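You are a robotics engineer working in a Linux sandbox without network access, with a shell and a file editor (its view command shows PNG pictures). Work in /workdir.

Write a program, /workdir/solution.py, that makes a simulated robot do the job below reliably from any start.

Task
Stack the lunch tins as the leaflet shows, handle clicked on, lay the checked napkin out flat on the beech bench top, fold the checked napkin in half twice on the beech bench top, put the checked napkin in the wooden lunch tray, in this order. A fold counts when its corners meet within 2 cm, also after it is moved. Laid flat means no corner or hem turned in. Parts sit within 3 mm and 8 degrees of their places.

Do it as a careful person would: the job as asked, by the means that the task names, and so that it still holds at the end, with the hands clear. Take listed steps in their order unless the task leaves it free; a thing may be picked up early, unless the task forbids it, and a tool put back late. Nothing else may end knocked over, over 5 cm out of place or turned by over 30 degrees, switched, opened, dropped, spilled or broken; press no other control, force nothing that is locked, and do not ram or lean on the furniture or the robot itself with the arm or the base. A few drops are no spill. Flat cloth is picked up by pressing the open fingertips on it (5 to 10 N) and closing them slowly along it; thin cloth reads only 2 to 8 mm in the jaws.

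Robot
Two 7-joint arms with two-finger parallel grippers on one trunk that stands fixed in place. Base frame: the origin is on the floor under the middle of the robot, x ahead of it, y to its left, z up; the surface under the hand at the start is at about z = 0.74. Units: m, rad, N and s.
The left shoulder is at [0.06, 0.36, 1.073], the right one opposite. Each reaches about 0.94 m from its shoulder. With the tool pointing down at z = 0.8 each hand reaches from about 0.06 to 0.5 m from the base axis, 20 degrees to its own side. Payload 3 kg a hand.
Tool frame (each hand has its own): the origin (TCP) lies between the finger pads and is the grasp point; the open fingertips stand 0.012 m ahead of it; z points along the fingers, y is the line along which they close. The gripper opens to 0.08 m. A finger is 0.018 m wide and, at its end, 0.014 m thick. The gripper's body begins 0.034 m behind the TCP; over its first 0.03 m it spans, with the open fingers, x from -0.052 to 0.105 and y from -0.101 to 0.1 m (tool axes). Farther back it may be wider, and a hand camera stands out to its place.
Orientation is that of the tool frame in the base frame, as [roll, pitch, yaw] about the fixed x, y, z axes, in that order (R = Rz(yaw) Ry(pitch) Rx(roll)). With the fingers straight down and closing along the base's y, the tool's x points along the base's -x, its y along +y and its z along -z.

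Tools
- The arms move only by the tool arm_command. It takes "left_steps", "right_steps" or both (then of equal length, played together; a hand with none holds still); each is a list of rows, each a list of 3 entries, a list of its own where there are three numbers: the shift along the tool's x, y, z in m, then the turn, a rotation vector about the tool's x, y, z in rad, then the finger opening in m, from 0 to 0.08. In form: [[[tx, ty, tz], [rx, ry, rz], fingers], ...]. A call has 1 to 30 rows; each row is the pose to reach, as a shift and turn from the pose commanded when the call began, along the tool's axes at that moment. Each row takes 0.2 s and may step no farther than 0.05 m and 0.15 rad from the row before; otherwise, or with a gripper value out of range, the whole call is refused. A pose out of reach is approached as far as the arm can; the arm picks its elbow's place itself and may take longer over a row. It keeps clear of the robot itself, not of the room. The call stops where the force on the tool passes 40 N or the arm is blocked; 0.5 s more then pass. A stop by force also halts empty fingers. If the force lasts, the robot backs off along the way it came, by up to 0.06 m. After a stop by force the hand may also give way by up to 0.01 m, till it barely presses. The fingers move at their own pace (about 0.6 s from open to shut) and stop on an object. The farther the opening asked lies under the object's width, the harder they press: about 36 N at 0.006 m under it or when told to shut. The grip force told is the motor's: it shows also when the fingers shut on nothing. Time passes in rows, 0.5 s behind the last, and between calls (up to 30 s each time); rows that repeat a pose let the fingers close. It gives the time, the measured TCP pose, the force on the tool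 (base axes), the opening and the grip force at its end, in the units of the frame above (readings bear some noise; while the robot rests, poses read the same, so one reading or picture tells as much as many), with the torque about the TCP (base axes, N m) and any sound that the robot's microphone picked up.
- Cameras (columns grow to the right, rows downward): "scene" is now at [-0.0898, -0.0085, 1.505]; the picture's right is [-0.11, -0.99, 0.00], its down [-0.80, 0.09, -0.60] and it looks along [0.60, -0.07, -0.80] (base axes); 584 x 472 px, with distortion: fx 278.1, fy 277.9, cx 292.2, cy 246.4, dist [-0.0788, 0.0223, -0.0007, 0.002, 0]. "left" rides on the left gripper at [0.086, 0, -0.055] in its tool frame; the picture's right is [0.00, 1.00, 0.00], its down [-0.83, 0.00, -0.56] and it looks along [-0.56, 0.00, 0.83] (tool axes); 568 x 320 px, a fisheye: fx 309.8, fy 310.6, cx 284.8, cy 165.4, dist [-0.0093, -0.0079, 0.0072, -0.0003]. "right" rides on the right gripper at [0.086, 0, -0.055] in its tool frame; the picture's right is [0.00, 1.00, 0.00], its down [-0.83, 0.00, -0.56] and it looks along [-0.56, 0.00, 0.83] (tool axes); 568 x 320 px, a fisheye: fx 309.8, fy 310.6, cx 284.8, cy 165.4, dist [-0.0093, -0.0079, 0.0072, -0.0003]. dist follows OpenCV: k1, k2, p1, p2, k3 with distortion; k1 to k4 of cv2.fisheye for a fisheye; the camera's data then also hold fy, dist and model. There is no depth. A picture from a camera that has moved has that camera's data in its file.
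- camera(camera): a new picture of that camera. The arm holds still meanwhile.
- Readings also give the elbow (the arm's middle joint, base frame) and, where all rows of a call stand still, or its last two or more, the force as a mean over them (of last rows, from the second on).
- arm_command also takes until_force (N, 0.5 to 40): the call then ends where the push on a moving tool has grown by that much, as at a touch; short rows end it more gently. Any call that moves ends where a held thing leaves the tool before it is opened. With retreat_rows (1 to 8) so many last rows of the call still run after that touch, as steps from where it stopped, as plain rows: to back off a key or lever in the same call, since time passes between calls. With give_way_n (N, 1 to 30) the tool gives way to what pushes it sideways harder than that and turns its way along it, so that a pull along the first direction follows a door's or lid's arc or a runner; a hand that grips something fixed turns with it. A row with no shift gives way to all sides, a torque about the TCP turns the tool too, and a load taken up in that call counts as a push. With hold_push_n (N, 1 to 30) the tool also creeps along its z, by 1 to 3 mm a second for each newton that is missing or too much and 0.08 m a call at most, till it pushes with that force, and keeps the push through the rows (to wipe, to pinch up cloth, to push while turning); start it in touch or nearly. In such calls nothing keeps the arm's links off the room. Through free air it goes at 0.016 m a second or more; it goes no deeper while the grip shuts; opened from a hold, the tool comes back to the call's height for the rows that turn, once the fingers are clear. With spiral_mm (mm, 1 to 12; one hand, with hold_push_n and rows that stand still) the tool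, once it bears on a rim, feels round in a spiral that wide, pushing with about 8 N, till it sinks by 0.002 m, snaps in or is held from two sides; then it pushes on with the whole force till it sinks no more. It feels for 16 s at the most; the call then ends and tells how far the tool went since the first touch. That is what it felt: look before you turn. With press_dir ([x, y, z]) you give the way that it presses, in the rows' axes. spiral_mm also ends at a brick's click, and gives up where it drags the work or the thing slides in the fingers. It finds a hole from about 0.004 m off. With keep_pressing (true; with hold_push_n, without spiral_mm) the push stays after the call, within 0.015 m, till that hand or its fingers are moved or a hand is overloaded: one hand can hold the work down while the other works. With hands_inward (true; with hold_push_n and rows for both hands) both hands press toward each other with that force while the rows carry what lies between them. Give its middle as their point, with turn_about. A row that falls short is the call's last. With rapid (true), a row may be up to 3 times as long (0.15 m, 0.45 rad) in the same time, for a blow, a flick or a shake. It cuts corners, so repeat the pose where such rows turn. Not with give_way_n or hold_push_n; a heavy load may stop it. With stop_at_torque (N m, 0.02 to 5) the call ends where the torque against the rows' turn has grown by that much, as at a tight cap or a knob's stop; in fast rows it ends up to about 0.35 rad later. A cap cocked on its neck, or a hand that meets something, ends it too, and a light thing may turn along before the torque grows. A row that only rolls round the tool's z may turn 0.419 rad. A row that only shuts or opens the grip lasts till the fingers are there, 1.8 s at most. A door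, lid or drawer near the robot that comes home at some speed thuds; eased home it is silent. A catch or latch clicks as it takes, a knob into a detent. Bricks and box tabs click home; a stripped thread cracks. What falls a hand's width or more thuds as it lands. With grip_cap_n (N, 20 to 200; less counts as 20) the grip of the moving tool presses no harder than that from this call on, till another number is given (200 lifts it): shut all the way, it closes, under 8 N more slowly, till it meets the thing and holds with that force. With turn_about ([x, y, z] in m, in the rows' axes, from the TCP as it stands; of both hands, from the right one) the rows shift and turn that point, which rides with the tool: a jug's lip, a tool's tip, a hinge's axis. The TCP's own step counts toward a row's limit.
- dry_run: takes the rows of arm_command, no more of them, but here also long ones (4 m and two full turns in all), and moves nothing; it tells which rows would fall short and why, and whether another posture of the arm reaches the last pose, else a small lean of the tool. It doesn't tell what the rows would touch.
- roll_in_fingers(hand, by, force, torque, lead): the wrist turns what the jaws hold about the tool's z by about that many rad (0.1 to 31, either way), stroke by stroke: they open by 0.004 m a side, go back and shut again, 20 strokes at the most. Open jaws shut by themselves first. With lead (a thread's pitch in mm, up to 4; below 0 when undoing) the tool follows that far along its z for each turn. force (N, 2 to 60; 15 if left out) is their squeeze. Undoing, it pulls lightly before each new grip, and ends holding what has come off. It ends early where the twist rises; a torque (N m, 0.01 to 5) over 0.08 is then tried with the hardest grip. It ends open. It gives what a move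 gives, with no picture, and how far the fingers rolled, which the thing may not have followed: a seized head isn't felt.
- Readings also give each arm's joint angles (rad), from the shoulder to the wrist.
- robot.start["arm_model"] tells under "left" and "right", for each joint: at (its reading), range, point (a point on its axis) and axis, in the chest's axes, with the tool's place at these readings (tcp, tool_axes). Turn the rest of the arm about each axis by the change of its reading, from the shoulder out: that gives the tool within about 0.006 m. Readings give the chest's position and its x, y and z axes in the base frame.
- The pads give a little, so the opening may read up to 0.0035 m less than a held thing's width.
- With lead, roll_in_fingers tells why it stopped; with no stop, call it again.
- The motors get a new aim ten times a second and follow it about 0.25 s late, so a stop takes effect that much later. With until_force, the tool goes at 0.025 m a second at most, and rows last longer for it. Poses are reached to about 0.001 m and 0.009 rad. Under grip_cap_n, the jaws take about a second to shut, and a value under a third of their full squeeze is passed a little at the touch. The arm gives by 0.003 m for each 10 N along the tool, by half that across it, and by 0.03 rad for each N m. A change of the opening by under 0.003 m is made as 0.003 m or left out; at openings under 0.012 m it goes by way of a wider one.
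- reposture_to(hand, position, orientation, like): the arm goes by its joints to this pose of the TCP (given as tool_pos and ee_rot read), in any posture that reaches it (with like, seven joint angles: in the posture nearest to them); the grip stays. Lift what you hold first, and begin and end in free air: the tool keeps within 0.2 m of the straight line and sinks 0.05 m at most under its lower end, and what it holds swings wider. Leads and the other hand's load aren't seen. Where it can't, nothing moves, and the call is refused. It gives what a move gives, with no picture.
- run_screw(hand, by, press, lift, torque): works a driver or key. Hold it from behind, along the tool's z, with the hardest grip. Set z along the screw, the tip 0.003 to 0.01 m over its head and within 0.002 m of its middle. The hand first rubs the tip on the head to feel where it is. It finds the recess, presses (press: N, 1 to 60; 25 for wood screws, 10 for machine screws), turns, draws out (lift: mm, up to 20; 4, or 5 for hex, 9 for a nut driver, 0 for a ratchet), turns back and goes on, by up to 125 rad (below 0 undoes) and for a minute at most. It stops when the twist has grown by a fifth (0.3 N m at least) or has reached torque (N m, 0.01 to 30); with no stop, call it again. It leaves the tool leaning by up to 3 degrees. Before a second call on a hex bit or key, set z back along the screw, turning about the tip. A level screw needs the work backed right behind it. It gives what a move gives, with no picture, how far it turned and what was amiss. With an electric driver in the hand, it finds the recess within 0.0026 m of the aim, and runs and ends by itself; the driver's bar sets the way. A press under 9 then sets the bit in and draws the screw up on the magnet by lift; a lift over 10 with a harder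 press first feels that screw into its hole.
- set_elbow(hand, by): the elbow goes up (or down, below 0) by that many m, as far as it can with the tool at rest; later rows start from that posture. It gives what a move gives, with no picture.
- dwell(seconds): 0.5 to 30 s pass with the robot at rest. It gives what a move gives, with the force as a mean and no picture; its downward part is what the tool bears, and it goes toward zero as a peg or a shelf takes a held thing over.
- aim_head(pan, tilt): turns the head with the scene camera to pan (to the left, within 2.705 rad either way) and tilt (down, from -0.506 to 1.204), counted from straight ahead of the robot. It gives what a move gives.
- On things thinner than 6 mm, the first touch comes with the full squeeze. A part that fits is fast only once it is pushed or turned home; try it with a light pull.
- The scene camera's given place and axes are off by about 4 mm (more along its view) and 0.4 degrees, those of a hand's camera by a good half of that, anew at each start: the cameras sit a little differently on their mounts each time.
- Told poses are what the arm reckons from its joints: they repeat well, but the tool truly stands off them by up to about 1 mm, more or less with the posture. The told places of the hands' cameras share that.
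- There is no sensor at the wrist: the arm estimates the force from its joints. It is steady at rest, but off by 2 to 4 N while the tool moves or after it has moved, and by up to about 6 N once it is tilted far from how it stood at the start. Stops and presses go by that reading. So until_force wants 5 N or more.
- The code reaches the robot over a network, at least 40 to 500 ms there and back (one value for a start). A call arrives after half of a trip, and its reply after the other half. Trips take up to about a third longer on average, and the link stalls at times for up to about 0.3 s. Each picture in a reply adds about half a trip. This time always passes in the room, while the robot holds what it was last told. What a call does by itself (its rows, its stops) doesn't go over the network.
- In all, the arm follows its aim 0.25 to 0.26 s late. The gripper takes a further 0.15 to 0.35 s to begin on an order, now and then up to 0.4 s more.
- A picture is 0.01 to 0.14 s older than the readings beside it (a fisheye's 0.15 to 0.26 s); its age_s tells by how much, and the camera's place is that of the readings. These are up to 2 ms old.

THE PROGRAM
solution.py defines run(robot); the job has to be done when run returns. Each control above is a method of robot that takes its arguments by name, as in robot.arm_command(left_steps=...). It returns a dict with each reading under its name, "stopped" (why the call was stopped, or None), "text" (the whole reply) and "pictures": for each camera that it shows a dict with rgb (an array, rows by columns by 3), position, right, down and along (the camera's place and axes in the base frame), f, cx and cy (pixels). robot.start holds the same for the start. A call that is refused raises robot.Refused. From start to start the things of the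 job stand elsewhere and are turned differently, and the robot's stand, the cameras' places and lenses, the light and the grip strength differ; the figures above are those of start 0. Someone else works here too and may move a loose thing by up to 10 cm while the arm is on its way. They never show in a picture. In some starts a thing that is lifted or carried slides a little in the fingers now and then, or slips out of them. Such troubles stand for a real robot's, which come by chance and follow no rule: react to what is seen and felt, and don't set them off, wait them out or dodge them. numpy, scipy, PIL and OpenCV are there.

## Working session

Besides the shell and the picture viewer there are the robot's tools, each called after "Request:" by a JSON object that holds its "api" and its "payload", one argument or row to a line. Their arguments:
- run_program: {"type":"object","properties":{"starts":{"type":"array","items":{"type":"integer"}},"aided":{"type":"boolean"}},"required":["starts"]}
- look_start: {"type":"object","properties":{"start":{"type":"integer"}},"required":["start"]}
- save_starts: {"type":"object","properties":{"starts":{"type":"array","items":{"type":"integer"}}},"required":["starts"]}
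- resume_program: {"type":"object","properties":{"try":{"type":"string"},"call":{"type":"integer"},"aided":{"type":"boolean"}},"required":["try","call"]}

Start 0 reads:
t: 0.0
left_tool_pos: [0.6015, 0.2835, 1.0636]
left_ee_rot: [-3.142, 0.002, 3.14]
left_wrist_force: [0.0, 0.0, 0.0]
left_moment: [0.0, 0.0, 0.0]
left_gripper_width: 0.08
left_grip_force: 0.0
left_joint angles: [0.103, 0.005, 0.038, 2.082, 0.0, 1.052, 0.14]
left_elbow: [0.1431, 0.348, 1.389]
right_tool_pos: [0.6245, -0.2852, 1.0106]
right_ee_rot: [3.141, -0.002, -3.14]
right_wrist_force: [0.0, 0.0, 0.0]
right_moment: [0.0, 0.0, 0.0]
right_gripper_width: 0.08
right_grip_force: 0.0
right_joint angles: [0.098, 0.129, 0.035, 2.068, -0.005, 0.946, 0.134]
right_elbow: [0.181, -0.345, 1.376]
chest position: [0.0001, -0.0001, 1.073]
chest axes: [[1.0, 0.0, 0.0], [0.0, 1.0, 0.0], [0.0, 0.0, 1.0]]
head pan, tilt: [-0.113, 0.929]
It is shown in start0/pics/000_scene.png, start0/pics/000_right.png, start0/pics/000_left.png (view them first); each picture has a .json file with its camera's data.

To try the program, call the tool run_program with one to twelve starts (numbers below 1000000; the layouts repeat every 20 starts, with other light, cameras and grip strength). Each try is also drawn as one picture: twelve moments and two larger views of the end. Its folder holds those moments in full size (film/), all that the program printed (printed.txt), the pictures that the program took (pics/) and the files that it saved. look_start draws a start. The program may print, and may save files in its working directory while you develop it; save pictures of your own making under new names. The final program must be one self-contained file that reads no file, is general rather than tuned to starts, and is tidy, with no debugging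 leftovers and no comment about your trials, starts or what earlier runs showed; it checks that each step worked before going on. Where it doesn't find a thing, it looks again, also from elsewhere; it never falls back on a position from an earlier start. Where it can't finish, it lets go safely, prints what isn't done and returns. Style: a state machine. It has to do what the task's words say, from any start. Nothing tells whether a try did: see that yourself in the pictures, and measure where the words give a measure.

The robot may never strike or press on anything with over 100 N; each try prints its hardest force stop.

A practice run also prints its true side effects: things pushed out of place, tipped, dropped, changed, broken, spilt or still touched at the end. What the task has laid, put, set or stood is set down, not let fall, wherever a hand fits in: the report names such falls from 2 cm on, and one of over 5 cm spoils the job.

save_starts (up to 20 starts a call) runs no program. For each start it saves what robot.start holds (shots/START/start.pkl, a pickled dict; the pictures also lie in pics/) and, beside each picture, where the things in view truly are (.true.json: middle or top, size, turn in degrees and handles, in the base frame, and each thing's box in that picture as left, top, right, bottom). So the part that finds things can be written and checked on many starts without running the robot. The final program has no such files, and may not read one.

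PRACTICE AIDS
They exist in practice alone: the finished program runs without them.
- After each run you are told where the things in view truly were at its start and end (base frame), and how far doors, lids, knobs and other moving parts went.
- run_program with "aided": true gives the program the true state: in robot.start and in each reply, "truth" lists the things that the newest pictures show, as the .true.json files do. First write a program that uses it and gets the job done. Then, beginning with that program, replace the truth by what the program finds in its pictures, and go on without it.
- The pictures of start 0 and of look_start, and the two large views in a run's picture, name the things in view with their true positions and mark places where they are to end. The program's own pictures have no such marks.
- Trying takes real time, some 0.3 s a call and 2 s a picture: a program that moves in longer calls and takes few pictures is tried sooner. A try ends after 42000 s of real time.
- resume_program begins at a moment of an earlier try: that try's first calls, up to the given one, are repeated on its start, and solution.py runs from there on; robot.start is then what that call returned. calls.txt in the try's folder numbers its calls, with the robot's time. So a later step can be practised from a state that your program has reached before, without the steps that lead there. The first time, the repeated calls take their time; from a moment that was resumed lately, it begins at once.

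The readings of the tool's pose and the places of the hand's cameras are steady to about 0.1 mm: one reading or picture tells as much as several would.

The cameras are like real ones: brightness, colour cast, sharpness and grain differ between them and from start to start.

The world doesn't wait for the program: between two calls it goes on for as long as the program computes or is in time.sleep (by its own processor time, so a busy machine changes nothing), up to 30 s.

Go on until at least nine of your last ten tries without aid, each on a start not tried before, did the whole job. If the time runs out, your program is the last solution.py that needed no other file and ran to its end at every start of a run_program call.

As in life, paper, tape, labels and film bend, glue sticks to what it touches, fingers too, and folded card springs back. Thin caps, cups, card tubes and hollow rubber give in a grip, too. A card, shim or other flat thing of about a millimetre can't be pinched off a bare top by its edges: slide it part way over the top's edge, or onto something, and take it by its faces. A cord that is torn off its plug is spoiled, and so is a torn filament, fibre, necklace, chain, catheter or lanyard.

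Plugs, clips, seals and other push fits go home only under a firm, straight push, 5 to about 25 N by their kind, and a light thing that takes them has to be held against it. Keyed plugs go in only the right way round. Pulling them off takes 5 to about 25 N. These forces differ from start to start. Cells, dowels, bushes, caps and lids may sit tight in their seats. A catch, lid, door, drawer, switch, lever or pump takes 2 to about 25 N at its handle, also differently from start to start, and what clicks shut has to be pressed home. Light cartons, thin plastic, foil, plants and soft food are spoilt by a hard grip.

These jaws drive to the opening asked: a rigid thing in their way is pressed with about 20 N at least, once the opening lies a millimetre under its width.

```bash
cd /workdir; ls -laR . | head -50; for f in start0/pics/*.json; do echo $f; cat $f; echo; done; nproc; free -g; python3 -c "import numpy, scipy, cv2, PIL; print(numpy.__version__, scipy.__version__, cv2.__version__, PIL.__version__)"; python3 --version; pip list 2>/dev/null
```

```text
.:
total 16
drwxr-xr-x  4 agent agent 4096 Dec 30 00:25 .
drwxr-xr-x 22 root  root  4096 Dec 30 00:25 ..
drwxr-xr-x  2 agent agent 4096 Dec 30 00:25 pics
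drwxr-xr-x  3 agent agent 4096 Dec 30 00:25 start0

./pics:
total 8
drwxr-xr-x 2 agent agent 4096 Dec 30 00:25 .
drwxr-xr-x 4 agent agent 4096 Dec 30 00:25 ..

./start0:
total 12
drwxr-xr-x 3 agent agent 4096 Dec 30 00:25 .
drwxr-xr-x 4 agent agent 4096 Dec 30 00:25 ..
drwxr-xr-x 2 agent agent 4096 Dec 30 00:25 pics

./start0/pics:
total 964
drwxr-xr-x 2 agent agent   4096 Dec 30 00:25 .
drwxr-xr-x 3 agent agent   4096 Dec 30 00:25 ..
-rw-r--r-- 1 agent agent    275 Jan  1  1970 000_left.json
-rw-r--r-- 1 agent agent 279059 Jan  1  1970 000_left.png
-rw-r--r-- 1 agent agent    274 Jan  1  1970 000_right.json
-rw-r--r-- 1 agent agent 236220 Jan  1  1970 000_right.png
-rw-r--r-- 1 agent agent    277 Jan  1  1970 000_scene.json
-rw-r--r-- 1 agent agent 444843 Jan  1  1970 000_scene.png
start0/pics/000_left.json
{"position": [0.5155, 0.2835, 1.1174], "right": [0.0014, 1.0, -0.0006], "down": [0.8261, -0.0008, 0.5635], "along": [0.5635, -0.0012, -0.8261], "f": 309.8, "cx": 284.8, "cy": 165.4, "fy": 310.6, "dist": [-0.0093, -0.0079, 0.0072, -0.0003], "model": "fisheye", "age_s": 0.253}
start0/pics/000_right.json
{"position": [0.5392, -0.2849, 1.066], "right": [-0.002, 1.0, -0.0018], "down": [0.8274, 0.0027, 0.5615], "along": [0.5615, -0.0003, -0.8274], "f": 309.8, "cx": 284.8, "cy": 165.4, "fy": 310.6, "dist": [-0.0093, -0.0079, 0.0072, -0.0003], "model": "fisheye", "age_s": 0.182}
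start0/pics/000_scene.json
{"position": [-0.0898, -0.0085, 1.505], "right": [-0.1133, -0.9936, 0.0], "down": [-0.7952, 0.0907, -0.5996], "along": [0.5957, -0.068, -0.8003], "f": 278.1, "cx": 292.2, "cy": 246.4, "fy": 277.9, "dist": [-0.0788, 0.0223, -0.0007, 0.002, 0], "model": "radial", "age_s": 0.036}
2
               total        used        free      shared  buff/cache   available
Mem:               3           0           3           0           0           3
Swap:              0           0           0
2.3.5 1.16.1 4.12.0 12.3.0
Python 3.13.15
```

View /workdir/start0/pics/000_scene.png

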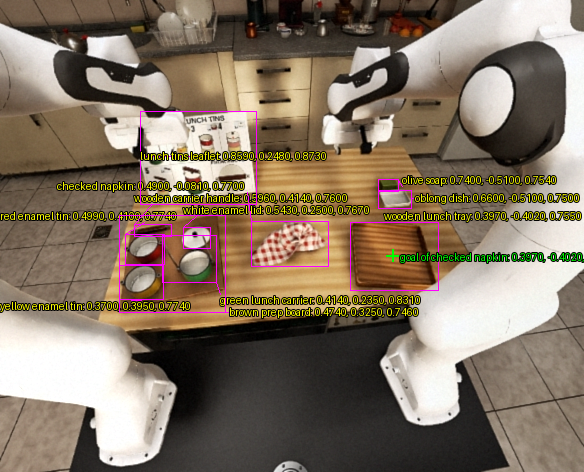

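View /workdir/start0/pics/000_right.png

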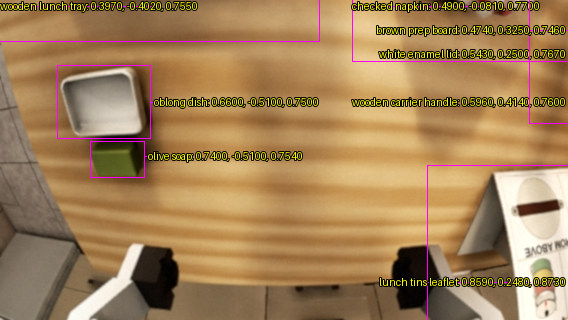

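View /workdir/start0/pics/000_left.png

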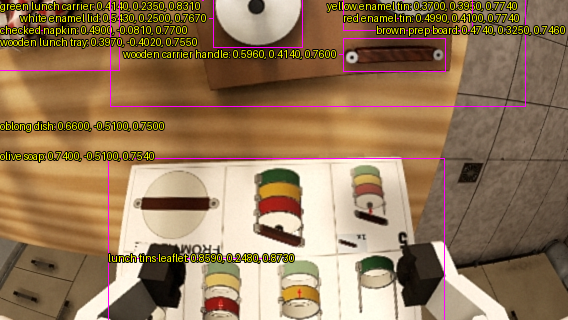

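Request:
{"api": "save_starts", "payload": {
  "starts": [0,1,2,3,4,5,6,7,8,9,10,11,12,13,14,15,16,17,18,19]
}}

```text
shots/0: start.pkl, pics/000_scene.true.json, pics/000_right.true.json, pics/000_left.true.json
shots/1: start.pkl, pics/000_scene.true.json, pics/000_right.true.json, pics/000_left.true.json
shots/2: start.pkl, pics/000_scene.true.json, pics/000_right.true.json, pics/000_left.true.json
shots/3: start.pkl, pics/000_scene.true.json, pics/000_right.true.json, pics/000_left.true.json
shots/4: start.pkl, pics/000_scene.true.json, pics/000_right.true.json, pics/000_left.true.json
shots/5: start.pkl, pics/000_scene.true.json, pics/000_right.true.json, pics/000_left.true.json
shots/6: start.pkl, pics/000_scene.true.json, pics/000_right.true.json, pics/000_left.true.json
shots/7: start.pkl, pics/000_scene.true.json, pics/000_right.true.json, pics/000_left.true.json
shots/8: start.pkl, pics/000_scene.true.json, pics/000_right.true.json, pics/000_left.true.json
shots/9: start.pkl, pics/000_scene.true.json, pics/000_right.true.json, pics/000_left.true.json
shots/10: start.pkl, pics/000_scene.true.json, pics/000_right.true.json, pics/000_left.true.json
shots/11: start.pkl, pics/000_scene.true.json, pics/000_right.true.json, pics/000_left.true.json
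shots/12: start.pkl, pics/000_scene.true.json, pics/000_right.true.json, pics/000_left.true.json
shots/13: start.pkl, pics/000_scene.true.json, pics/000_right.true.json, pics/000_left.true.json
shots/14: start.pkl, pics/000_scene.true.json, pics/000_right.true.json, pics/000_left.true.json
shots/15: start.pkl, pics/000_scene.true.json, pics/000_right.true.json, pics/000_left.true.json
shots/16: start.pkl, pics/000_scene.true.json, pics/000_right.true.json, pics/000_left.true.json
shots/17: start.pkl, pics/000_scene.true.json, pics/000_right.true.json, pics/000_left.true.json
shots/18: start.pkl, pics/000_scene.true.json, pics/000_right.true.json, pics/000_left.true.json
shots/19: start.pkl, pics/000_scene.true.json, pics/000_right.true.json, pics/000_left.true.json
```

Request:
{"api": "look_start", "payload": {
  "start": 1
}}

```text
t: 0.0
left_tool_pos: [0.4754, 0.2369, 1.0873]
left_ee_rot: [3.142, 0.0, -3.141]
left_wrist_force: [0.0, 0.0, 0.0]
left_moment: [0.0, 0.0, 0.0]
left_gripper_width: 0.08
left_grip_force: 0.0
left_joint angles: [0.134, -0.361, 0.143, 2.407, 0.058, 1.094, 0.241]
left_elbow: [0.023, 0.3531, 1.3971]
right_tool_pos: [0.4959, -0.2358, 1.0716]
right_ee_rot: [3.141, 0.0, 3.14]
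right_wrist_force: [0.0, 0.0, 0.0]
right_moment: [0.0, 0.0, 0.0]
right_gripper_width: 0.08
right_grip_force: 0.1
right_joint angles: [0.115, -0.284, 0.154, 2.375, 0.051, 1.047, 0.239]
right_elbow: [0.0481, -0.3491, 1.399]
chest position: [0.0001, 0.0, 1.0732]
chest axes: [[1.0, -0.0002, 0.0], [0.0002, 1.0, 0.0], [0.0, 0.0, 1.0]]
head pan, tilt: [-0.031, 0.84]
pictures: runs/002_start1/pics/000_scene.png, runs/002_start1/pics/000_right.png, runs/002_start1/pics/000_left.png
```

```bash
cd /workdir; ls -R shots/0 runs | head -40; cat shots/0/pics/000_scene.true.json; echo; python3 -c "
import pickle
d=pickle.load(open('shots/0/start.pkl','rb'))
for k,v in d.items():
    if k=='pictures':
        for c,p in v.items(): print(c,{a:(b.shape if hasattr(b,'shape') else b) for a,b in p.items()})
    else: print(k,repr(v))
"
```

```text
runs:
002_start1

runs/002_start1:
pics

runs/002_start1/pics:
000_left.json
000_left.png
000_right.json
000_right.png
000_scene.json
000_scene.png

shots/0:
pics
start.pkl

shots/0/pics:
000_left.json
000_left.png
000_left.true.json
000_right.json
000_right.png
000_right.true.json
000_scene.json
000_scene.png
000_scene.true.json
{"time_s": 0.0, "things": [{"name": "green lunch carrier", "centre": [0.414, 0.235, 0.831], "size": [0.12, 0.096, 0.158], "yaw": -83.0, "tilt": 0, "foot_top_z": [0.752, 0.909], "box": [162, 235, 216, 282]}, {"name": "yellow enamel tin", "centre": [0.37, 0.395, 0.774], "size": [0.126, 0.096, 0.045], "yaw": -83.0, "tilt": 0, "foot_top_z": [0.752, 0.797], "box": [119, 265, 163, 299]}, {"name": "red enamel tin", "centre": [0.499, 0.41, 0.774], "size": [0.126, 0.096, 0.045], "yaw": -83.0, "tilt": 0, "foot_top_z": [0.752, 0.797], "box": [125, 234, 164, 264]}, {"name": "white enamel lid", "centre": [0.543, 0.25, 0.767], "size":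 [0.096, 0.096, 0.03], "yaw": -83.0, "tilt": 0, "foot_top_z": [0.752, 0.782], "box": [183, 227, 210, 248]}, {"name": "wooden carrier handle", "centre": [0.596, 0.414, 0.76], "size": [0.126, 0.018, 0.016], "yaw": -83.0, "tilt": 0, "foot_top_z": [0.752, 0.768], "box": [134, 224, 171, 236]}, {"name": "checked napkin", "centre": [0.49, -0.081, 0.77], "corners": [[0.52, -0.178, 0.742], [0.459, 0.054, 0.741], [0.409, 0.054, 0.752], [0.477, -0.206, 0.741]], "top_z": 0.825, "own_corners": [[0.524, -0.099, 0.741], [0.477, -0.206, 0.741], [0.551, -0.085, 0.786], [0.416, 0.056, 0.768]], "lies_open": 0.2, "box": [251, 221, 328, 266]}, {"name": "beech bench top", "top": [0.63, -0.08, 0.74], "size": [1.21, 0.79], "yaw": -90.0}, {"name": "lunch tray", "top": [0.397, -0.402, 0.745], "size": [0.24, 0.24], "yaw": -100.0}, {"name": "brown prep board", "centre": [0.474, 0.325, 0.746], "size": [0.32, 0.32, 0.012], "yaw": -83.0, "tilt": 0, "foot_top_z": [0.74, 0.752], "box": [119, 215, 225, 312]}, {"name": "lunch tins leaflet", "centre": [0.859, 0.248, 0.873], "size": [0.42, 0.193, 0.265], "yaw": -88.0, "tilt": 0, "foot_top_z": [0.74, 1.005], "box": [140, 111, 256, 204]}, {"name": "oblong dish", "centre": [0.66, -0.51, 0.75], "size": [0.11, 0.08, 0.02], "yaw": -90.0, "tilt": 0, "foot_top_z": [0.74, 0.76], "box": [378, 190, 411, 208]}, {"name": "olive soap", "centre": [0.74, -0.51, 0.754], "size": [0.066, 0.042, 0.028], "yaw": -90.0, "tilt": 0, "foot_top_z": [0.74, 0.768], "box": [378, 179, 398, 191]}, {"name": "wooden lunch tray", "centre": [0.397, -0.402, 0.755], "size": [0.25, 0.25, 0.03], "yaw": -100.0, "tilt": 0, "foot_top_z": [0.74, 0.77], "box": [350, 222, 438, 290]}]}
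stopped None
text 't: 0.0\nleft_tool_pos: [0.6015, 0.2835, 1.0636]\nleft_ee_rot: [-3.142, 0.002, 3.14]\nleft_wrist_force: [0.0, 0.0, 0.0]\nleft_moment: [0.0, 0.0, 0.0]\nleft_gripper_width: 0.08\nleft_grip_force: 0.0\nleft_joint angles: [0.103, 0.005, 0.038, 2.082, 0.0, 1.052, 0.14]\nleft_elbow: [0.1431, 0.348, 1.389]\nright_tool_pos: [0.6245, -0.2852, 1.0106]\nright_ee_rot: [3.141, -0.002, -3.14]\nright_wrist_force: [0.0, 0.0, 0.0]\nright_moment: [0.0, 0.0, 0.0]\nright_gripper_width: 0.08\nright_grip_force: 0.0\nright_joint angles: [0.098, 0.129, 0.035, 2.068, -0.005, 0.946, 0.134]\nright_elbow: [0.181, -0.345, 1.376]\nchest position: [0.0001, -0.0001, 1.073]\nchest axes: [[1.0, 0.0, 0.0], [0.0, 1.0, 0.0], [0.0, 0.0, 1.0]]\nhead pan, tilt: [-0.113, 0.929]'
t 0.0
left_tool_pos [0.6015, 0.2835, 1.0636]
left_ee_rot [-3.142, 0.002, 3.14]
left_wrist_force [0.0, 0.0, 0.0]
left_moment [0.0, 0.0, 0.0]
left_gripper_width 0.08
left_grip_force 0.0
left_joint angles [0.103, 0.005, 0.038, 2.082, 0.0, 1.052, 0.14]
left_elbow [0.1431, 0.348, 1.389]
right_tool_pos [0.6245, -0.2852, 1.0106]
right_ee_rot [3.141, -0.002, -3.14]
right_wrist_force [0.0, 0.0, 0.0]
right_moment [0.0, 0.0, 0.0]
right_gripper_width 0.08
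right_grip_force 0.0
right_joint angles [0.098, 0.129, 0.035, 2.068, -0.005, 0.946, 0.134]
right_elbow [0.181, -0.345, 1.376]
chest position [0.0001, -0.0001, 1.073]
chest axes [[1.0, 0.0, 0.0], [0.0, 1.0, 0.0], [0.0, 0.0, 1.0]]
head pan, tilt [-0.113, 0.929]
scene {'position': (3,), 'right': (3,), 'down': (3,), 'along': (3,), 'f': 278.1, 'cx': 292.2, 'cy': 246.4, 'fy': 277.9, 'dist': (5,), 'model': 'radial', 'age_s': 0.036, 'rgb': (472, 584, 3)}
right {'position': (3,), 'right': (3,), 'down': (3,), 'along': (3,), 'f': 309.8, 'cx': 284.8, 'cy': 165.4, 'fy': 310.6, 'dist': (4,), 'model': 'fisheye', 'age_s': 0.182, 'rgb': (320, 568, 3)}
left {'position': (3,), 'right': (3,), 'down': (3,), 'along': (3,), 'f': 309.8, 'cx': 284.8, 'cy': 165.4, 'fy': 310.6, 'dist': (4,), 'model': 'fisheye', 'age_s': 0.253, 'rgb': (320, 568, 3)}
arm_model {'left': {'at': [0.10245, 0.00506, 0.03805, 2.0827, -0.00087, 1.05278, 0.13928], 'range': [[-2.86234, 2.86234], [-1.72788, 1.72788], [-2.86234, 2.86234], [0.10472, 3.03687], [-2.86234, 2.86234], [-0.57596, 3.12414], [-3.64774, 2.07694]], 'point': [[0.06, 0.36, 0.0], [0.06, 0.36, 0.0], [0.0616, 0.3598, 0.316], [0.1433, 0.3483, 0.3156], [0.5142, 0.2958, 0.1975], [0.5142, 0.2958, 0.1975], [0.6014, 0.2835, 0.0905]], 'axis': [[0.0, 0.0, -1.0], [0.1022, 0.9948, 0.0], [-0.0051, 0.0005, -1.0], [0.14, 0.9902, -0.0002], [-0.8607, 0.1218, 0.4943], [0.1404, 0.9901, 0.0005], [-0.001, -0.0004, 1.0]], 'slides': [False, False, False, False, False, False, False], 'tcp': [0.6015, 0.2835, -0.0095], 'tool_axes': [[-1.0, 0.0017, -0.001], [0.0017, 1.0, 0.0004], [0.001, 0.0004, -1.0]]}, 'right': {'at': [0.09704, 0.12881, 0.03526, 2.06787, -0.00593, 0.94649, 0.13404], 'range': [[-2.86234, 2.86234], [-1.72788, 1.72788], [-2.86234, 2.86234], [0.10472, 3.03687], [-2.86234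, 2.86234], [-0.57596, 3.12414], [-3.64774, 2.07694]], 'point': [[0.06, -0.36, 0.0], [0.06, -0.36, 0.0], [0.1004, -0.3561, 0.3134], [0.1815, -0.3453, 0.3028], [0.5378, -0.2972, 0.1448], [0.5378, -0.2972, 0.1448], [0.6249, -0.2854, 0.0376]], 'axis': [[0.0, 0.0, 1.0], [-0.0969, 0.9953, 0.0], [0.1278, 0.0124, 0.9917], [-0.1316, 0.9913, 0.0045], [0.8031, 0.1093, -0.5857], [-0.1351, 0.9908, -0.0003], [-0.0014, -0.0005, -1.0]], 'slides': [False, False, False, False, False, False, False], 'tcp': [0.6247, -0.2854, -0.0624], 'tool_axes': [[-1.0, -0.0014, 0.0014], [-0.0014, 1.0, -0.0005], [-0.0014, -0.0005, -1.0]]}}
```

View /workdir/runs/002_start1/pics/000_scene.png

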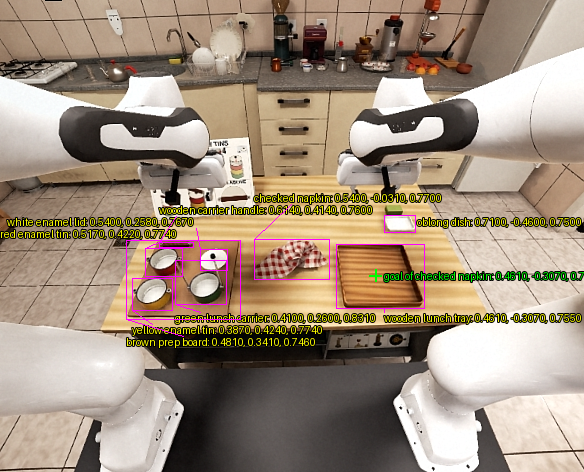

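```bash
cd /workdir; mkdir -p dev; cat > dev/mont.py <<'E'
import json, numpy as np, cv2, pickle
names=set()
for s in range(20):
    t=json.load(open(f'shots/{s}/pics/000_scene.true.json'))
    d=pickle.load(open(f'shots/{s}/start.pkl','rb'))
    print('==',s, d['left_tool_pos'], d['right_tool_pos'], d['head pan, tilt'], d['pictures']['scene']['position'], d['pictures']['scene']['rgb'].shape, d['pictures']['left']['rgb'].shape,d['pictures']['left']['f'])
    for th in t['things']:
        print('  ',th['name'], th.get('centre',th.get('top')), th.get('size'), th.get('yaw'), th.get('lies_open',''), th.get('top_z',''))
ims=[]
for s in range(20):
    d=pickle.load(open(f'shots/{s}/start.pkl','rb'))
    im=d['pictures']['scene']['rgb'][80:360,70:520].copy()
    cv2.putText(im,str(s),(5,25),0,0.8,(0,255,0),2)
    ims.append(im)
m=np.vstack([np.hstack(ims[i*4:i*4+4]) for i in range(5)])
cv2.imwrite('dev/mont.png',m[...,::-1])
E
python3 dev/mont.py
```

```text
== 0 [0.6015, 0.2835, 1.0636] [0.6245, -0.2852, 1.0106] [-0.113, 0.929] [-0.0898 -0.0085  1.505 ] (472, 584, 3) (320, 568, 3) 309.8
   green lunch carrier [0.414, 0.235, 0.831] [0.12, 0.096, 0.158] -83.0  
   yellow enamel tin [0.37, 0.395, 0.774] [0.126, 0.096, 0.045] -83.0  
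   red enamel tin [0.499, 0.41, 0.774] [0.126, 0.096, 0.045] -83.0  
   white enamel lid [0.543, 0.25, 0.767] [0.096, 0.096, 0.03] -83.0  
   wooden carrier handle [0.596, 0.414, 0.76] [0.126, 0.018, 0.016] -83.0  
   checked napkin [0.49, -0.081, 0.77] None None 0.2 0.825
   beech bench top [0.63, -0.08, 0.74] [1.21, 0.79] -90.0  
   lunch tray [0.397, -0.402, 0.745] [0.24, 0.24] -100.0  
   brown prep board [0.474, 0.325, 0.746] [0.32, 0.32, 0.012] -83.0  
   lunch tins leaflet [0.859, 0.248, 0.873] [0.42, 0.193, 0.265] -88.0  
   oblong dish [0.66, -0.51, 0.75] [0.11, 0.08, 0.02] -90.0  
   olive soap [0.74, -0.51, 0.754] [0.066, 0.042, 0.028] -90.0  
   wooden lunch tray [0.397, -0.402, 0.755] [0.25, 0.25, 0.03] -100.0  
== 1 [0.4754, 0.2369, 1.0873] [0.4959, -0.2358, 1.0716] [-0.031, 0.84] [-0.0845 -0.0026  1.5118] (472, 584, 3) (320, 568, 3) 309.8
   green lunch carrier [0.41, 0.26, 0.831] [0.12, 0.096, 0.158] -91.0  
   yellow enamel tin [0.387, 0.424, 0.774] [0.126, 0.096, 0.045] -91.0  
   red enamel tin [0.517, 0.422, 0.774] [0.126, 0.096, 0.045] -91.0  
   white enamel lid [0.54, 0.258, 0.767] [0.096, 0.096, 0.03] -91.0  
   wooden carrier handle [0.614, 0.414, 0.76] [0.126, 0.018, 0.016] -91.0  
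   checked napkin [0.54, -0.031, 0.77] None None 0.2 0.825
   beech bench top [0.68, -0.03, 0.74] [1.21, 0.79] -90.0  
   lunch tray [0.461, -0.307, 0.745] [0.24, 0.24] -91.0  
   wooden lunch tray [0.461, -0.307, 0.755] [0.25, 0.25, 0.03] -91.0  
   brown prep board [0.481, 0.341, 0.746] [0.32, 0.32, 0.012] -91.0  
   oblong dish [0.71, -0.46, 0.75] [0.11, 0.08, 0.02] -90.0  
== 2 [0.6248, 0.1535, 1.0706] [0.4525, -0.2487, 1.021] [-0.169, 0.855] [-0.0864 -0.0133  1.5106] (472, 584, 3) (320, 568, 3) 309.8
   green lunch carrier [0.475, 0.181, 0.831] [0.12, 0.096, 0.158] -91.0  
   yellow enamel tin [0.452, 0.345, 0.774] [0.126, 0.096, 0.045] -91.0  
   red enamel tin [0.582, 0.343, 0.774] [0.126, 0.096, 0.045] -91.0  
   white enamel lid [0.605, 0.179, 0.767] [0.096, 0.096, 0.03] -91.0  
   wooden carrier handle [0.705, 0.379, 0.76] [0.126, 0.018, 0.016] -100.0  
   checked napkin [0.599, -0.127, 0.767] None None 0.19 0.818
   beech bench top [0.73, -0.13, 0.74] [1.21, 0.79] -90.0  
   lunch tray [0.516, -0.381, 0.745] [0.24, 0.24] -73.0  
   wooden lunch tray [0.516, -0.381, 0.755] [0.25, 0.25, 0.03] -73.0  
   brown prep board [0.546, 0.262, 0.746] [0.32, 0.32, 0.012] -91.0  
   lunch tins leaflet [0.883, 0.221, 0.873] [0.42, 0.193, 0.265] -104.0  
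== 3 [0.5542, 0.2362, 1.0198] [0.5936, -0.2789, 1.0234] [-0.049, 0.846] [-0.085  -0.0039  1.5113] (472, 584, 3) (320, 568, 3) 309.8
   green lunch carrier [0.406, 0.277, 0.831] [0.12, 0.096, 0.158] -100.0  
   yellow enamel tin [0.41, 0.442, 0.774] [0.126, 0.096, 0.045] -100.0  
   red enamel tin [0.538, 0.42, 0.774] [0.126, 0.096, 0.045] -100.0  
   white enamel lid [0.534, 0.254, 0.767] [0.096, 0.096, 0.03] -100.0  
   wooden carrier handle [0.632, 0.397, 0.76] [0.126, 0.018, 0.016] -100.0  
   checked napkin [0.54, -0.031, 0.77] None None 0.2 0.825
   beech bench top [0.68, -0.03, 0.74] [1.21, 0.79] -90.0  
   lunch tray [0.459, -0.394, 0.745] [0.24, 0.24] -98.0  
   brown prep board [0.489, 0.345, 0.746] [0.32, 0.32, 0.012] -100.0  
   wooden lunch tray [0.459, -0.394, 0.755] [0.25, 0.25, 0.03] -98.0  
   oblong dish [0.71, -0.46, 0.75] [0.11, 0.08, 0.02] -90.0  
   olive soap [0.79, -0.46, 0.754] [0.066, 0.042, 0.028] -90.0  
   lunch tins leaflet [0.916, 0.236, 0.873] [0.42, 0.193, 0.265] -101.0  
== 4 [0.6717, 0.1646, 1.075] [0.4852, -0.2893, 1.0636] [-0.175, 0.845] [-0.086  -0.0138  1.5114] (472, 584, 3) (320, 568, 3) 309.8
   green lunch carrier [0.425, 0.158, 0.831] [0.12, 0.096, 0.158] -90.0  
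   yellow enamel tin [0.4, 0.322, 0.774] [0.126, 0.096, 0.045] -90.0  
   red enamel tin [0.53, 0.322, 0.774] [0.126, 0.096, 0.045] -90.0  
   white enamel lid [0.555, 0.158, 0.767] [0.096, 0.096, 0.03] -90.0  
   wooden carrier handle [0.675, 0.388, 0.749] [0.126, 0.018, 0.016] 89.0  
   checked napkin [0.54, -0.131, 0.77] None None 0.2 0.825
   beech bench top [0.68, -0.13, 0.74] [1.21, 0.79] -90.0  
   lunch tray [0.456, -0.398, 0.745] [0.24, 0.24] -103.0  
   wooden lunch tray [0.456, -0.398, 0.755] [0.25, 0.25, 0.03] -103.0  
   lunch tins leaflet [0.899, 0.227, 0.873] [0.42, 0.193, 0.265] -99.0  
   brown prep board [0.495, 0.24, 0.746] [0.32, 0.32, 0.012] -90.0  
== 5 [0.5025, 0.1963, 1.0707] [0.504, -0.191, 1.0092] [-0.096, 0.881] [-0.087  -0.0073  1.5085] (472, 584, 3) (320, 568, 3) 309.8
   green lunch carrier [0.426, 0.211, 0.831] [0.12, 0.096, 0.158] -89.0  
   yellow enamel tin [0.399, 0.375, 0.774] [0.126, 0.096, 0.045] -89.0  
   red enamel tin [0.529, 0.377, 0.774] [0.126, 0.096, 0.045] -89.0  
   white enamel lid [0.556, 0.213, 0.767] [0.096, 0.096, 0.03] -89.0  
   wooden carrier handle [0.647, 0.412, 0.76] [0.126, 0.018, 0.016] -82.0  
   checked napkin [0.54, -0.081, 0.77] None None 0.2 0.825
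   beech bench top [0.68, -0.08, 0.74] [1.21, 0.79] -90.0  
   lunch tray [0.482, -0.365, 0.745] [0.24, 0.24] -80.0  
   wooden lunch tray [0.482, -0.365, 0.755] [0.25, 0.25, 0.03] -80.0  
   brown prep board [0.495, 0.294, 0.746] [0.32, 0.32, 0.012] -89.0  
== 6 [0.4449, 0.3178, 1.0692] [0.504, -0.1378, 1.047] [0.028, 0.862] [-0.0857  0.0022  1.51  ] (472, 584, 3) (320, 568, 3) 309.8
   green lunch carrier [0.408, 0.322, 0.831] [0.12, 0.096, 0.158] -96.0  
   yellow enamel tin [0.402, 0.488, 0.774] [0.126, 0.096, 0.045] -96.0  
   red enamel tin [0.531, 0.474, 0.774] [0.126, 0.096, 0.045] -96.0  
   white enamel lid [0.538, 0.308, 0.767] [0.096, 0.096, 0.03] -96.0  
   wooden carrier handle [0.627, 0.456, 0.76] [0.126, 0.018, 0.016] -96.0  
   checked napkin [0.54, 0.019, 0.77] None None 0.2 0.825
   beech bench top [0.68, 0.02, 0.74] [1.21, 0.79] -90.0  
   lunch tray [0.46, -0.256, 0.745] [0.24, 0.24] -106.0  
   wooden lunch tray [0.46, -0.256, 0.755] [0.25, 0.25, 0.03] -106.0  
   brown prep board [0.487, 0.396, 0.746] [0.32, 0.32, 0.012] -96.0  
== 7 [0.6523, 0.1664, 1.0662] [0.5952, -0.3554, 1.1059] [-0.168, 0.86] [-0.0867 -0.0131  1.5101] (472, 584, 3) (320, 568, 3) 309.8
   green lunch carrier [0.422, 0.166, 0.831] [0.12, 0.096, 0.158] -94.0  
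   yellow enamel tin [0.407, 0.331, 0.774] [0.126, 0.096, 0.045] -94.0  
   red enamel tin [0.537, 0.323, 0.774] [0.126, 0.096, 0.045] -94.0  
   white enamel lid [0.551, 0.158, 0.767] [0.096, 0.096, 0.03] -94.0  
   wooden carrier handle [0.648, 0.299, 0.76] [0.126, 0.018, 0.016] -94.0  
   checked napkin [0.54, -0.131, 0.77] None None 0.2 0.825
   beech bench top [0.68, -0.13, 0.74] [1.21, 0.79] -90.0  
   lunch tray [0.44, -0.491, 0.745] [0.24, 0.24] -82.0  
   brown prep board [0.497, 0.243, 0.746] [0.32, 0.32, 0.012] -94.0  
   lunch tins leaflet [0.949, 0.153, 0.873] [0.42, 0.193, 0.265] -92.0  
   wooden lunch tray [0.44, -0.491, 0.755] [0.25, 0.25, 0.03] -82.0  
   oblong dish [0.71, -0.56, 0.75] [0.11, 0.08, 0.02] -90.0  
== 8 [0.5498, 0.137, 1.0428] [0.6049, -0.3281, 1.0795] [-0.147, 0.85] [-0.0859 -0.0115  1.511 ] (472, 584, 3) (320, 568, 3) 309.8
   green lunch carrier [0.478, 0.193, 0.831] [0.12, 0.096, 0.158] -96.0  
   yellow enamel tin [0.47, 0.358, 0.774] [0.126, 0.096, 0.045] -96.0  
   red enamel tin [0.599, 0.345, 0.774] [0.126, 0.096, 0.045] -96.0  
   white enamel lid [0.608, 0.18, 0.767] [0.096, 0.096, 0.03] -96.0  
   wooden carrier handle [0.695, 0.328, 0.76] [0.126, 0.018, 0.016] -96.0  
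   checked napkin [0.59, -0.131, 0.77] None None 0.2 0.825
   beech bench top [0.73, -0.13, 0.74] [1.21, 0.79] -90.0  
   lunch tray [0.497, -0.469, 0.745] [0.24, 0.24] -92.0  
   brown prep board [0.556, 0.267, 0.746] [0.32, 0.32, 0.012] -96.0  
   wooden lunch tray [0.497, -0.469, 0.755] [0.25, 0.25, 0.03] -92.0  
   oblong dish [0.76, -0.56, 0.75] [0.11, 0.08, 0.02] -90.0  
== 9 [0.6052, 0.1704, 1.0093] [0.5762, -0.394, 1.0491] [-0.152, 0.824] [-0.0846 -0.0121  1.5131] (472, 584, 3) (320, 568, 3) 309.8
   green lunch carrier [0.504, 0.162, 0.831] [0.12, 0.096, 0.158] -74.0  
   yellow enamel tin [0.435, 0.313, 0.774] [0.126, 0.096, 0.045] -74.0  
   red enamel tin [0.559, 0.349, 0.774] [0.126, 0.096, 0.045] -74.0  
   white enamel lid [0.629, 0.199, 0.767] [0.096, 0.096, 0.03] -74.0  
   wooden carrier handle [0.654, 0.37, 0.76] [0.126, 0.018, 0.016] -74.0  
   checked napkin [0.59, -0.131, 0.77] None None 0.2 0.825
   beech bench top [0.73, -0.13, 0.74] [1.21, 0.79] -90.0  
   lunch tray [0.511, -0.401, 0.745] [0.24, 0.24] -96.0  
   brown prep board [0.549, 0.261, 0.746] [0.32, 0.32, 0.012] -74.0  
   wooden lunch tray [0.511, -0.401, 0.755] [0.25, 0.25, 0.03] -96.0  
   lunch tins leaflet [0.944, 0.223, 0.873] [0.42, 0.193, 0.265] -77.0  
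   oblong dish [0.76, -0.56, 0.75] [0.11, 0.08, 0.02] -90.0  
   olive soap [0.84, -0.56, 0.754] [0.066, 0.042, 0.028] -90.0  
== 10 [0.5212, 0.3079, 1.0624] [0.5504, -0.1826, 1.0663] [-0.031, 0.866] [-0.0858 -0.0023  1.5098] (472, 584, 3) (320, 568, 3) 309.8
   green lunch carrier [0.339, 0.278, 0.831] [0.12, 0.096, 0.158] -87.0  
   yellow enamel tin [0.305, 0.441, 0.774] [0.126, 0.096, 0.045] -87.0  
   red enamel tin [0.435, 0.448, 0.774] [0.126, 0.096, 0.045] -87.0  
   white enamel lid [0.468, 0.285, 0.767] [0.096, 0.096, 0.03] -87.0  
   wooden carrier handle [0.554, 0.426, 0.76] [0.126, 0.018, 0.016] -92.0  
   checked napkin [0.44, -0.031, 0.77] None None 0.2 0.825
   beech bench top [0.58, -0.03, 0.74] [1.21, 0.79] -90.0  
   lunch tray [0.359, -0.342, 0.745] [0.24, 0.24] -98.0  
   brown prep board [0.404, 0.364, 0.746] [0.32, 0.32, 0.012] -87.0  
   lunch tins leaflet [0.776, 0.318, 0.873] [0.42, 0.193, 0.265] -79.0  
   wooden lunch tray [0.359, -0.342, 0.755] [0.25, 0.25, 0.03] -98.0  
   oblong dish [0.61, -0.46, 0.75] [0.11, 0.08, 0.02] -90.0  
   olive soap [0.69, -0.46, 0.754] [0.066, 0.042, 0.028] -90.0  
== 11 [0.5659, 0.1727, 1.0956] [0.6445, -0.2561, 1.0242] [-0.124, 0.92] [-0.0894 -0.0093  1.5056] (472, 584, 3) (320, 568, 3) 309.8
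   green lunch carrier [0.381, 0.25, 0.831] [0.12, 0.096, 0.158] -92.0  
   yellow enamel tin [0.363, 0.415, 0.774] [0.126, 0.096, 0.045] -92.0  
   red enamel tin [0.493, 0.41, 0.774] [0.126, 0.096, 0.045] -92.0  
   white enamel lid [0.511, 0.245, 0.767] [0.096, 0.096, 0.03] -92.0  
   wooden carrier handle [0.589, 0.399, 0.76] [0.126, 0.018, 0.016] -92.0  
   checked napkin [0.49, -0.081, 0.77] None None 0.2 0.825
   beech bench top [0.63, -0.08, 0.74] [1.21, 0.79] -90.0  
   lunch tray [0.439, -0.404, 0.745] [0.24, 0.24] -75.0  
   lunch tins leaflet [0.787, 0.247, 0.873] [0.42, 0.193, 0.265] -106.0  
   wooden lunch tray [0.439, -0.404, 0.755] [0.25, 0.25, 0.03] -75.0  
   oblong dish [0.66, -0.51, 0.75] [0.11, 0.08, 0.02] -90.0  
   olive soap [0.74, -0.51, 0.754] [0.066, 0.042, 0.028] -90.0  
   brown prep board [0.455, 0.329, 0.746] [0.32, 0.32, 0.012] -92.0  
== 12 [0.6125, 0.193, 1.0333] [0.6108, -0.2051, 1.0973] [-0.098, 0.841] [-0.0849 -0.0078  1.5117] (472, 584, 3) (320, 568, 3) 309.8
   green lunch carrier [0.491, 0.247, 0.831] [0.12, 0.096, 0.158] -89.0  
   yellow enamel tin [0.462, 0.41, 0.774] [0.126, 0.096, 0.045] -89.0  
   red enamel tin [0.592, 0.413, 0.774] [0.126, 0.096, 0.045] -89.0  
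   white enamel lid [0.621, 0.25, 0.767] [0.096, 0.096, 0.03] -89.0  
   wooden carrier handle [0.689, 0.409, 0.76] [0.126, 0.018, 0.016] -89.0  
   checked napkin [0.591, -0.078, 0.768] None None 0.16 0.821
   beech bench top [0.73, -0.08, 0.74] [1.21, 0.79] -90.0  
   lunch tray [0.531, -0.352, 0.745] [0.24, 0.24] -64.0  
   brown prep board [0.559, 0.33, 0.746] [0.32, 0.32, 0.012] -89.0  
   lunch tins leaflet [0.866, 0.293, 0.873] [0.42, 0.193, 0.265] -85.0  
   wooden lunch tray [0.531, -0.352, 0.755] [0.25, 0.25, 0.03] -64.0  
== 13 [0.5329, 0.2331, 1.007] [0.4865, -0.2097, 1.0982] [-0.113, 0.927] [-0.0898 -0.0085  1.505 ] (472, 584, 3) (320, 568, 3) 309.8
   green lunch carrier [0.367, 0.26, 0.831] [0.12, 0.096, 0.158] -93.0  
   yellow enamel tin [0.352, 0.425, 0.774] [0.126, 0.096, 0.045] -93.0  
   red enamel tin [0.481, 0.418, 0.774] [0.126, 0.096, 0.045] -93.0  
   white enamel lid [0.497, 0.253, 0.767] [0.096, 0.096, 0.03] -93.0  
   wooden carrier handle [0.578, 0.406, 0.76] [0.126, 0.018, 0.016] -93.0  
   checked napkin [0.49, -0.081, 0.77] None None 0.2 0.825
   beech bench top [0.63, -0.08, 0.74] [1.21, 0.79] -90.0  
   lunch tray [0.4, -0.443, 0.745] [0.24, 0.24] -86.0  
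   brown prep board [0.442, 0.338, 0.746] [0.32, 0.32, 0.012] -93.0  
   lunch tins leaflet [0.807, 0.283, 0.873] [0.42, 0.193, 0.265] -93.0  
   wooden lunch tray [0.4, -0.443, 0.755] [0.25, 0.25, 0.03] -86.0  
== 14 [0.6104, 0.3126, 1.0228] [0.5481, -0.2587, 1.0555] [-0.035, 0.841] [-0.0846 -0.0028  1.5117] (472, 584, 3) (320, 568, 3) 309.8
   green lunch carrier [0.425, 0.258, 0.831] [0.12, 0.096, 0.158] -90.0  
   yellow enamel tin [0.4, 0.422, 0.774] [0.126, 0.096, 0.045] -90.0  
   red enamel tin [0.53, 0.422, 0.774] [0.126, 0.096, 0.045] -90.0  
   white enamel lid [0.555, 0.258, 0.767] [0.096, 0.096, 0.03] -90.0  
   wooden carrier handle [0.654, 0.326, 0.76] [0.126, 0.018, 0.016] 104.0  
   checked napkin [0.54, -0.031, 0.77] None None 0.2 0.825
   beech bench top [0.68, -0.03, 0.74] [1.21, 0.79] -90.0  
   lunch tray [0.459, -0.387, 0.745] [0.24, 0.24] -98.0  
   brown prep board [0.495, 0.34, 0.746] [0.32, 0.32, 0.012] -90.0  
   wooden lunch tray [0.459, -0.387, 0.755] [0.25, 0.25, 0.03] -98.0  
   lunch tins leaflet [0.899, 0.214, 0.873] [0.42, 0.193, 0.265] -87.0  
   oblong dish [0.71, -0.46, 0.75] [0.11, 0.08, 0.02] -90.0  
   olive soap [0.79, -0.46, 0.754] [0.066, 0.042, 0.028] -90.0  
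== 15 [0.5107, 0.3457, 1.0253] [0.6862, -0.1195, 1.0281] [0.017, 0.901] [-8.7700e-02  1.4000e-03  1.5071e+00] (472, 584, 3) (320, 568, 3) 309.8
   green lunch carrier [0.38, 0.333, 0.831] [0.12, 0.096, 0.158] -92.0  
   yellow enamel tin [0.361, 0.498, 0.774] [0.126, 0.096, 0.045] -92.0  
   red enamel tin [0.491, 0.493, 0.774] [0.126, 0.096, 0.045] -92.0  
   white enamel lid [0.51, 0.328, 0.767] [0.096, 0.096, 0.03] -92.0  
   wooden carrier handle [0.588, 0.482, 0.76] [0.126, 0.018, 0.016] -92.0  
   checked napkin [0.49, 0.019, 0.77] None None 0.2 0.825
   beech bench top [0.63, 0.02, 0.74] [1.21, 0.79] -90.0  
   lunch tray [0.432, -0.259, 0.745] [0.24, 0.24] -76.0  
   brown prep board [0.453, 0.412, 0.746] [0.32, 0.32, 0.012] -92.0  
   lunch tins leaflet [0.822, 0.377, 0.873] [0.42, 0.193, 0.265] -81.0  
   olive soap [0.74, -0.41, 0.754] [0.066, 0.042, 0.028] -90.0  
   wooden lunch tray [0.432, -0.259, 0.755] [0.25, 0.25, 0.03] -76.0  
   oblong dish [0.66, -0.41, 0.75] [0.11, 0.08, 0.02] -90.0  
== 16 [0.6259, 0.2144, 1.0955] [0.5554, -0.3589, 1.0286] [-0.157, 0.855] [-0.0862 -0.0123  1.5106] (472, 584, 3) (320, 568, 3) 309.8
   green lunch carrier [0.47, 0.163, 0.831] [0.12, 0.096, 0.158] -89.0  
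   yellow enamel tin [0.442, 0.326, 0.774] [0.126, 0.096, 0.045] -89.0  
   red enamel tin [0.572, 0.328, 0.774] [0.126, 0.096, 0.045] -89.0  
   white enamel lid [0.6, 0.165, 0.767] [0.096, 0.096, 0.03] -89.0  
   wooden carrier handle [0.669, 0.323, 0.76] [0.126, 0.018, 0.016] -89.0  
   checked napkin [0.603, -0.111, 0.766] None None 0.18 0.829
   beech bench top [0.73, -0.13, 0.74] [1.21, 0.79] -90.0  
   lunch tray [0.524, -0.388, 0.745] [0.24, 0.24] -66.0  
   wooden lunch tray [0.524, -0.388, 0.755] [0.25, 0.25, 0.03] -66.0  
   brown prep board [0.538, 0.246, 0.746] [0.32, 0.32, 0.012] -89.0  
   oblong dish [0.76, -0.56, 0.75] [0.11, 0.08, 0.02] -90.0  
   lunch tins leaflet [0.966, 0.115, 0.873] [0.42, 0.193, 0.265] -81.0  
   olive soap [0.84, -0.56, 0.754] [0.066, 0.042, 0.028] -90.0  
== 17 [0.6136, 0.1741, 1.0814] [0.5548, -0.2332, 1.0889] [-0.087, 0.841] [-0.0848 -0.007   1.5117] (472, 584, 3) (320, 568, 3) 309.8
   green lunch carrier [0.475, 0.208, 0.831] [0.12, 0.096, 0.158] -90.0  
   yellow enamel tin [0.45, 0.372, 0.774] [0.126, 0.096, 0.045] -90.0  
   red enamel tin [0.58, 0.372, 0.774] [0.126, 0.096, 0.045] -90.0  
   white enamel lid [0.605, 0.208, 0.767] [0.096, 0.096, 0.03] -90.0  
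   wooden carrier handle [0.71, 0.435, 0.759] [0.126, 0.018, 0.016] -6.0  
   checked napkin [0.589, -0.078, 0.769] None None 0.19 0.825
   beech bench top [0.73, -0.08, 0.74] [1.21, 0.79] -90.0  
   lunch tray [0.522, -0.345, 0.745] [0.24, 0.24] -65.0  
   brown prep board [0.545, 0.29, 0.746] [0.32, 0.32, 0.012] -90.0  
   wooden lunch tray [0.522, -0.345, 0.755] [0.25, 0.25, 0.03] -65.0  
   lunch tins leaflet [0.956, 0.276, 0.873] [0.42, 0.193, 0.265] -85.0  
== 18 [0.564, 0.1031, 1.035] [0.4187, -0.2994, 1.01] [-0.264, 0.941] [-0.0927 -0.0192  1.504 ] (472, 584, 3) (320, 568, 3) 309.8
   green lunch carrier [0.38, 0.133, 0.831] [0.12, 0.096, 0.158] -99.0  
   yellow enamel tin [0.38, 0.299, 0.774] [0.126, 0.096, 0.045] -99.0  
   red enamel tin [0.508, 0.279, 0.774] [0.126, 0.096, 0.045] -99.0  
   white enamel lid [0.508, 0.113, 0.767] [0.096, 0.096, 0.03] -99.0  
   wooden carrier handle [0.603, 0.257, 0.76] [0.126, 0.018, 0.016] -99.0  
   checked napkin [0.49, -0.181, 0.77] None None 0.2 0.825
   beech bench top [0.63, -0.18, 0.74] [1.21, 0.79] -90.0  
   lunch tray [0.387, -0.536, 0.745] [0.24, 0.24] -95.0  
   brown prep board [0.461, 0.203, 0.746] [0.32, 0.32, 0.012] -99.0  
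   wooden lunch tray [0.387, -0.536, 0.755] [0.25, 0.25, 0.03] -95.0  
   lunch tins leaflet [0.874, 0.17, 0.873] [0.42, 0.193, 0.265] -93.0  
== 19 [0.597, 0.2574, 1.0244] [0.5273, -0.2084, 1.0888] [-0.042, 0.871] [-0.0861 -0.0033  1.5094] (472, 584, 3) (320, 568, 3) 309.8
   green lunch carrier [0.45, 0.27, 0.831] [0.12, 0.096, 0.158] -77.0  
   yellow enamel tin [0.39, 0.425, 0.774] [0.126, 0.096, 0.045] -77.0  
   red enamel tin [0.517, 0.453, 0.774] [0.126, 0.096, 0.045] -77.0  
   white enamel lid [0.577, 0.299, 0.767] [0.096, 0.096, 0.03] -77.0  
   wooden carrier handle [0.613, 0.468, 0.76] [0.126, 0.018, 0.016] -77.0  
   checked napkin [0.54, -0.031, 0.77] None None 0.2 0.825
   beech bench top [0.68, -0.03, 0.74] [1.21, 0.79] -90.0  
   lunch tray [0.467, -0.34, 0.745] [0.24, 0.24] -109.0  
   brown prep board [0.501, 0.366, 0.746] [0.32, 0.32, 0.012] -77.0  
   wooden lunch tray [0.467, -0.34, 0.755] [0.25, 0.25, 0.03] -109.0  
   lunch tins leaflet [0.952, 0.266, 0.873] [0.42, 0.193, 0.265] -87.0  
```

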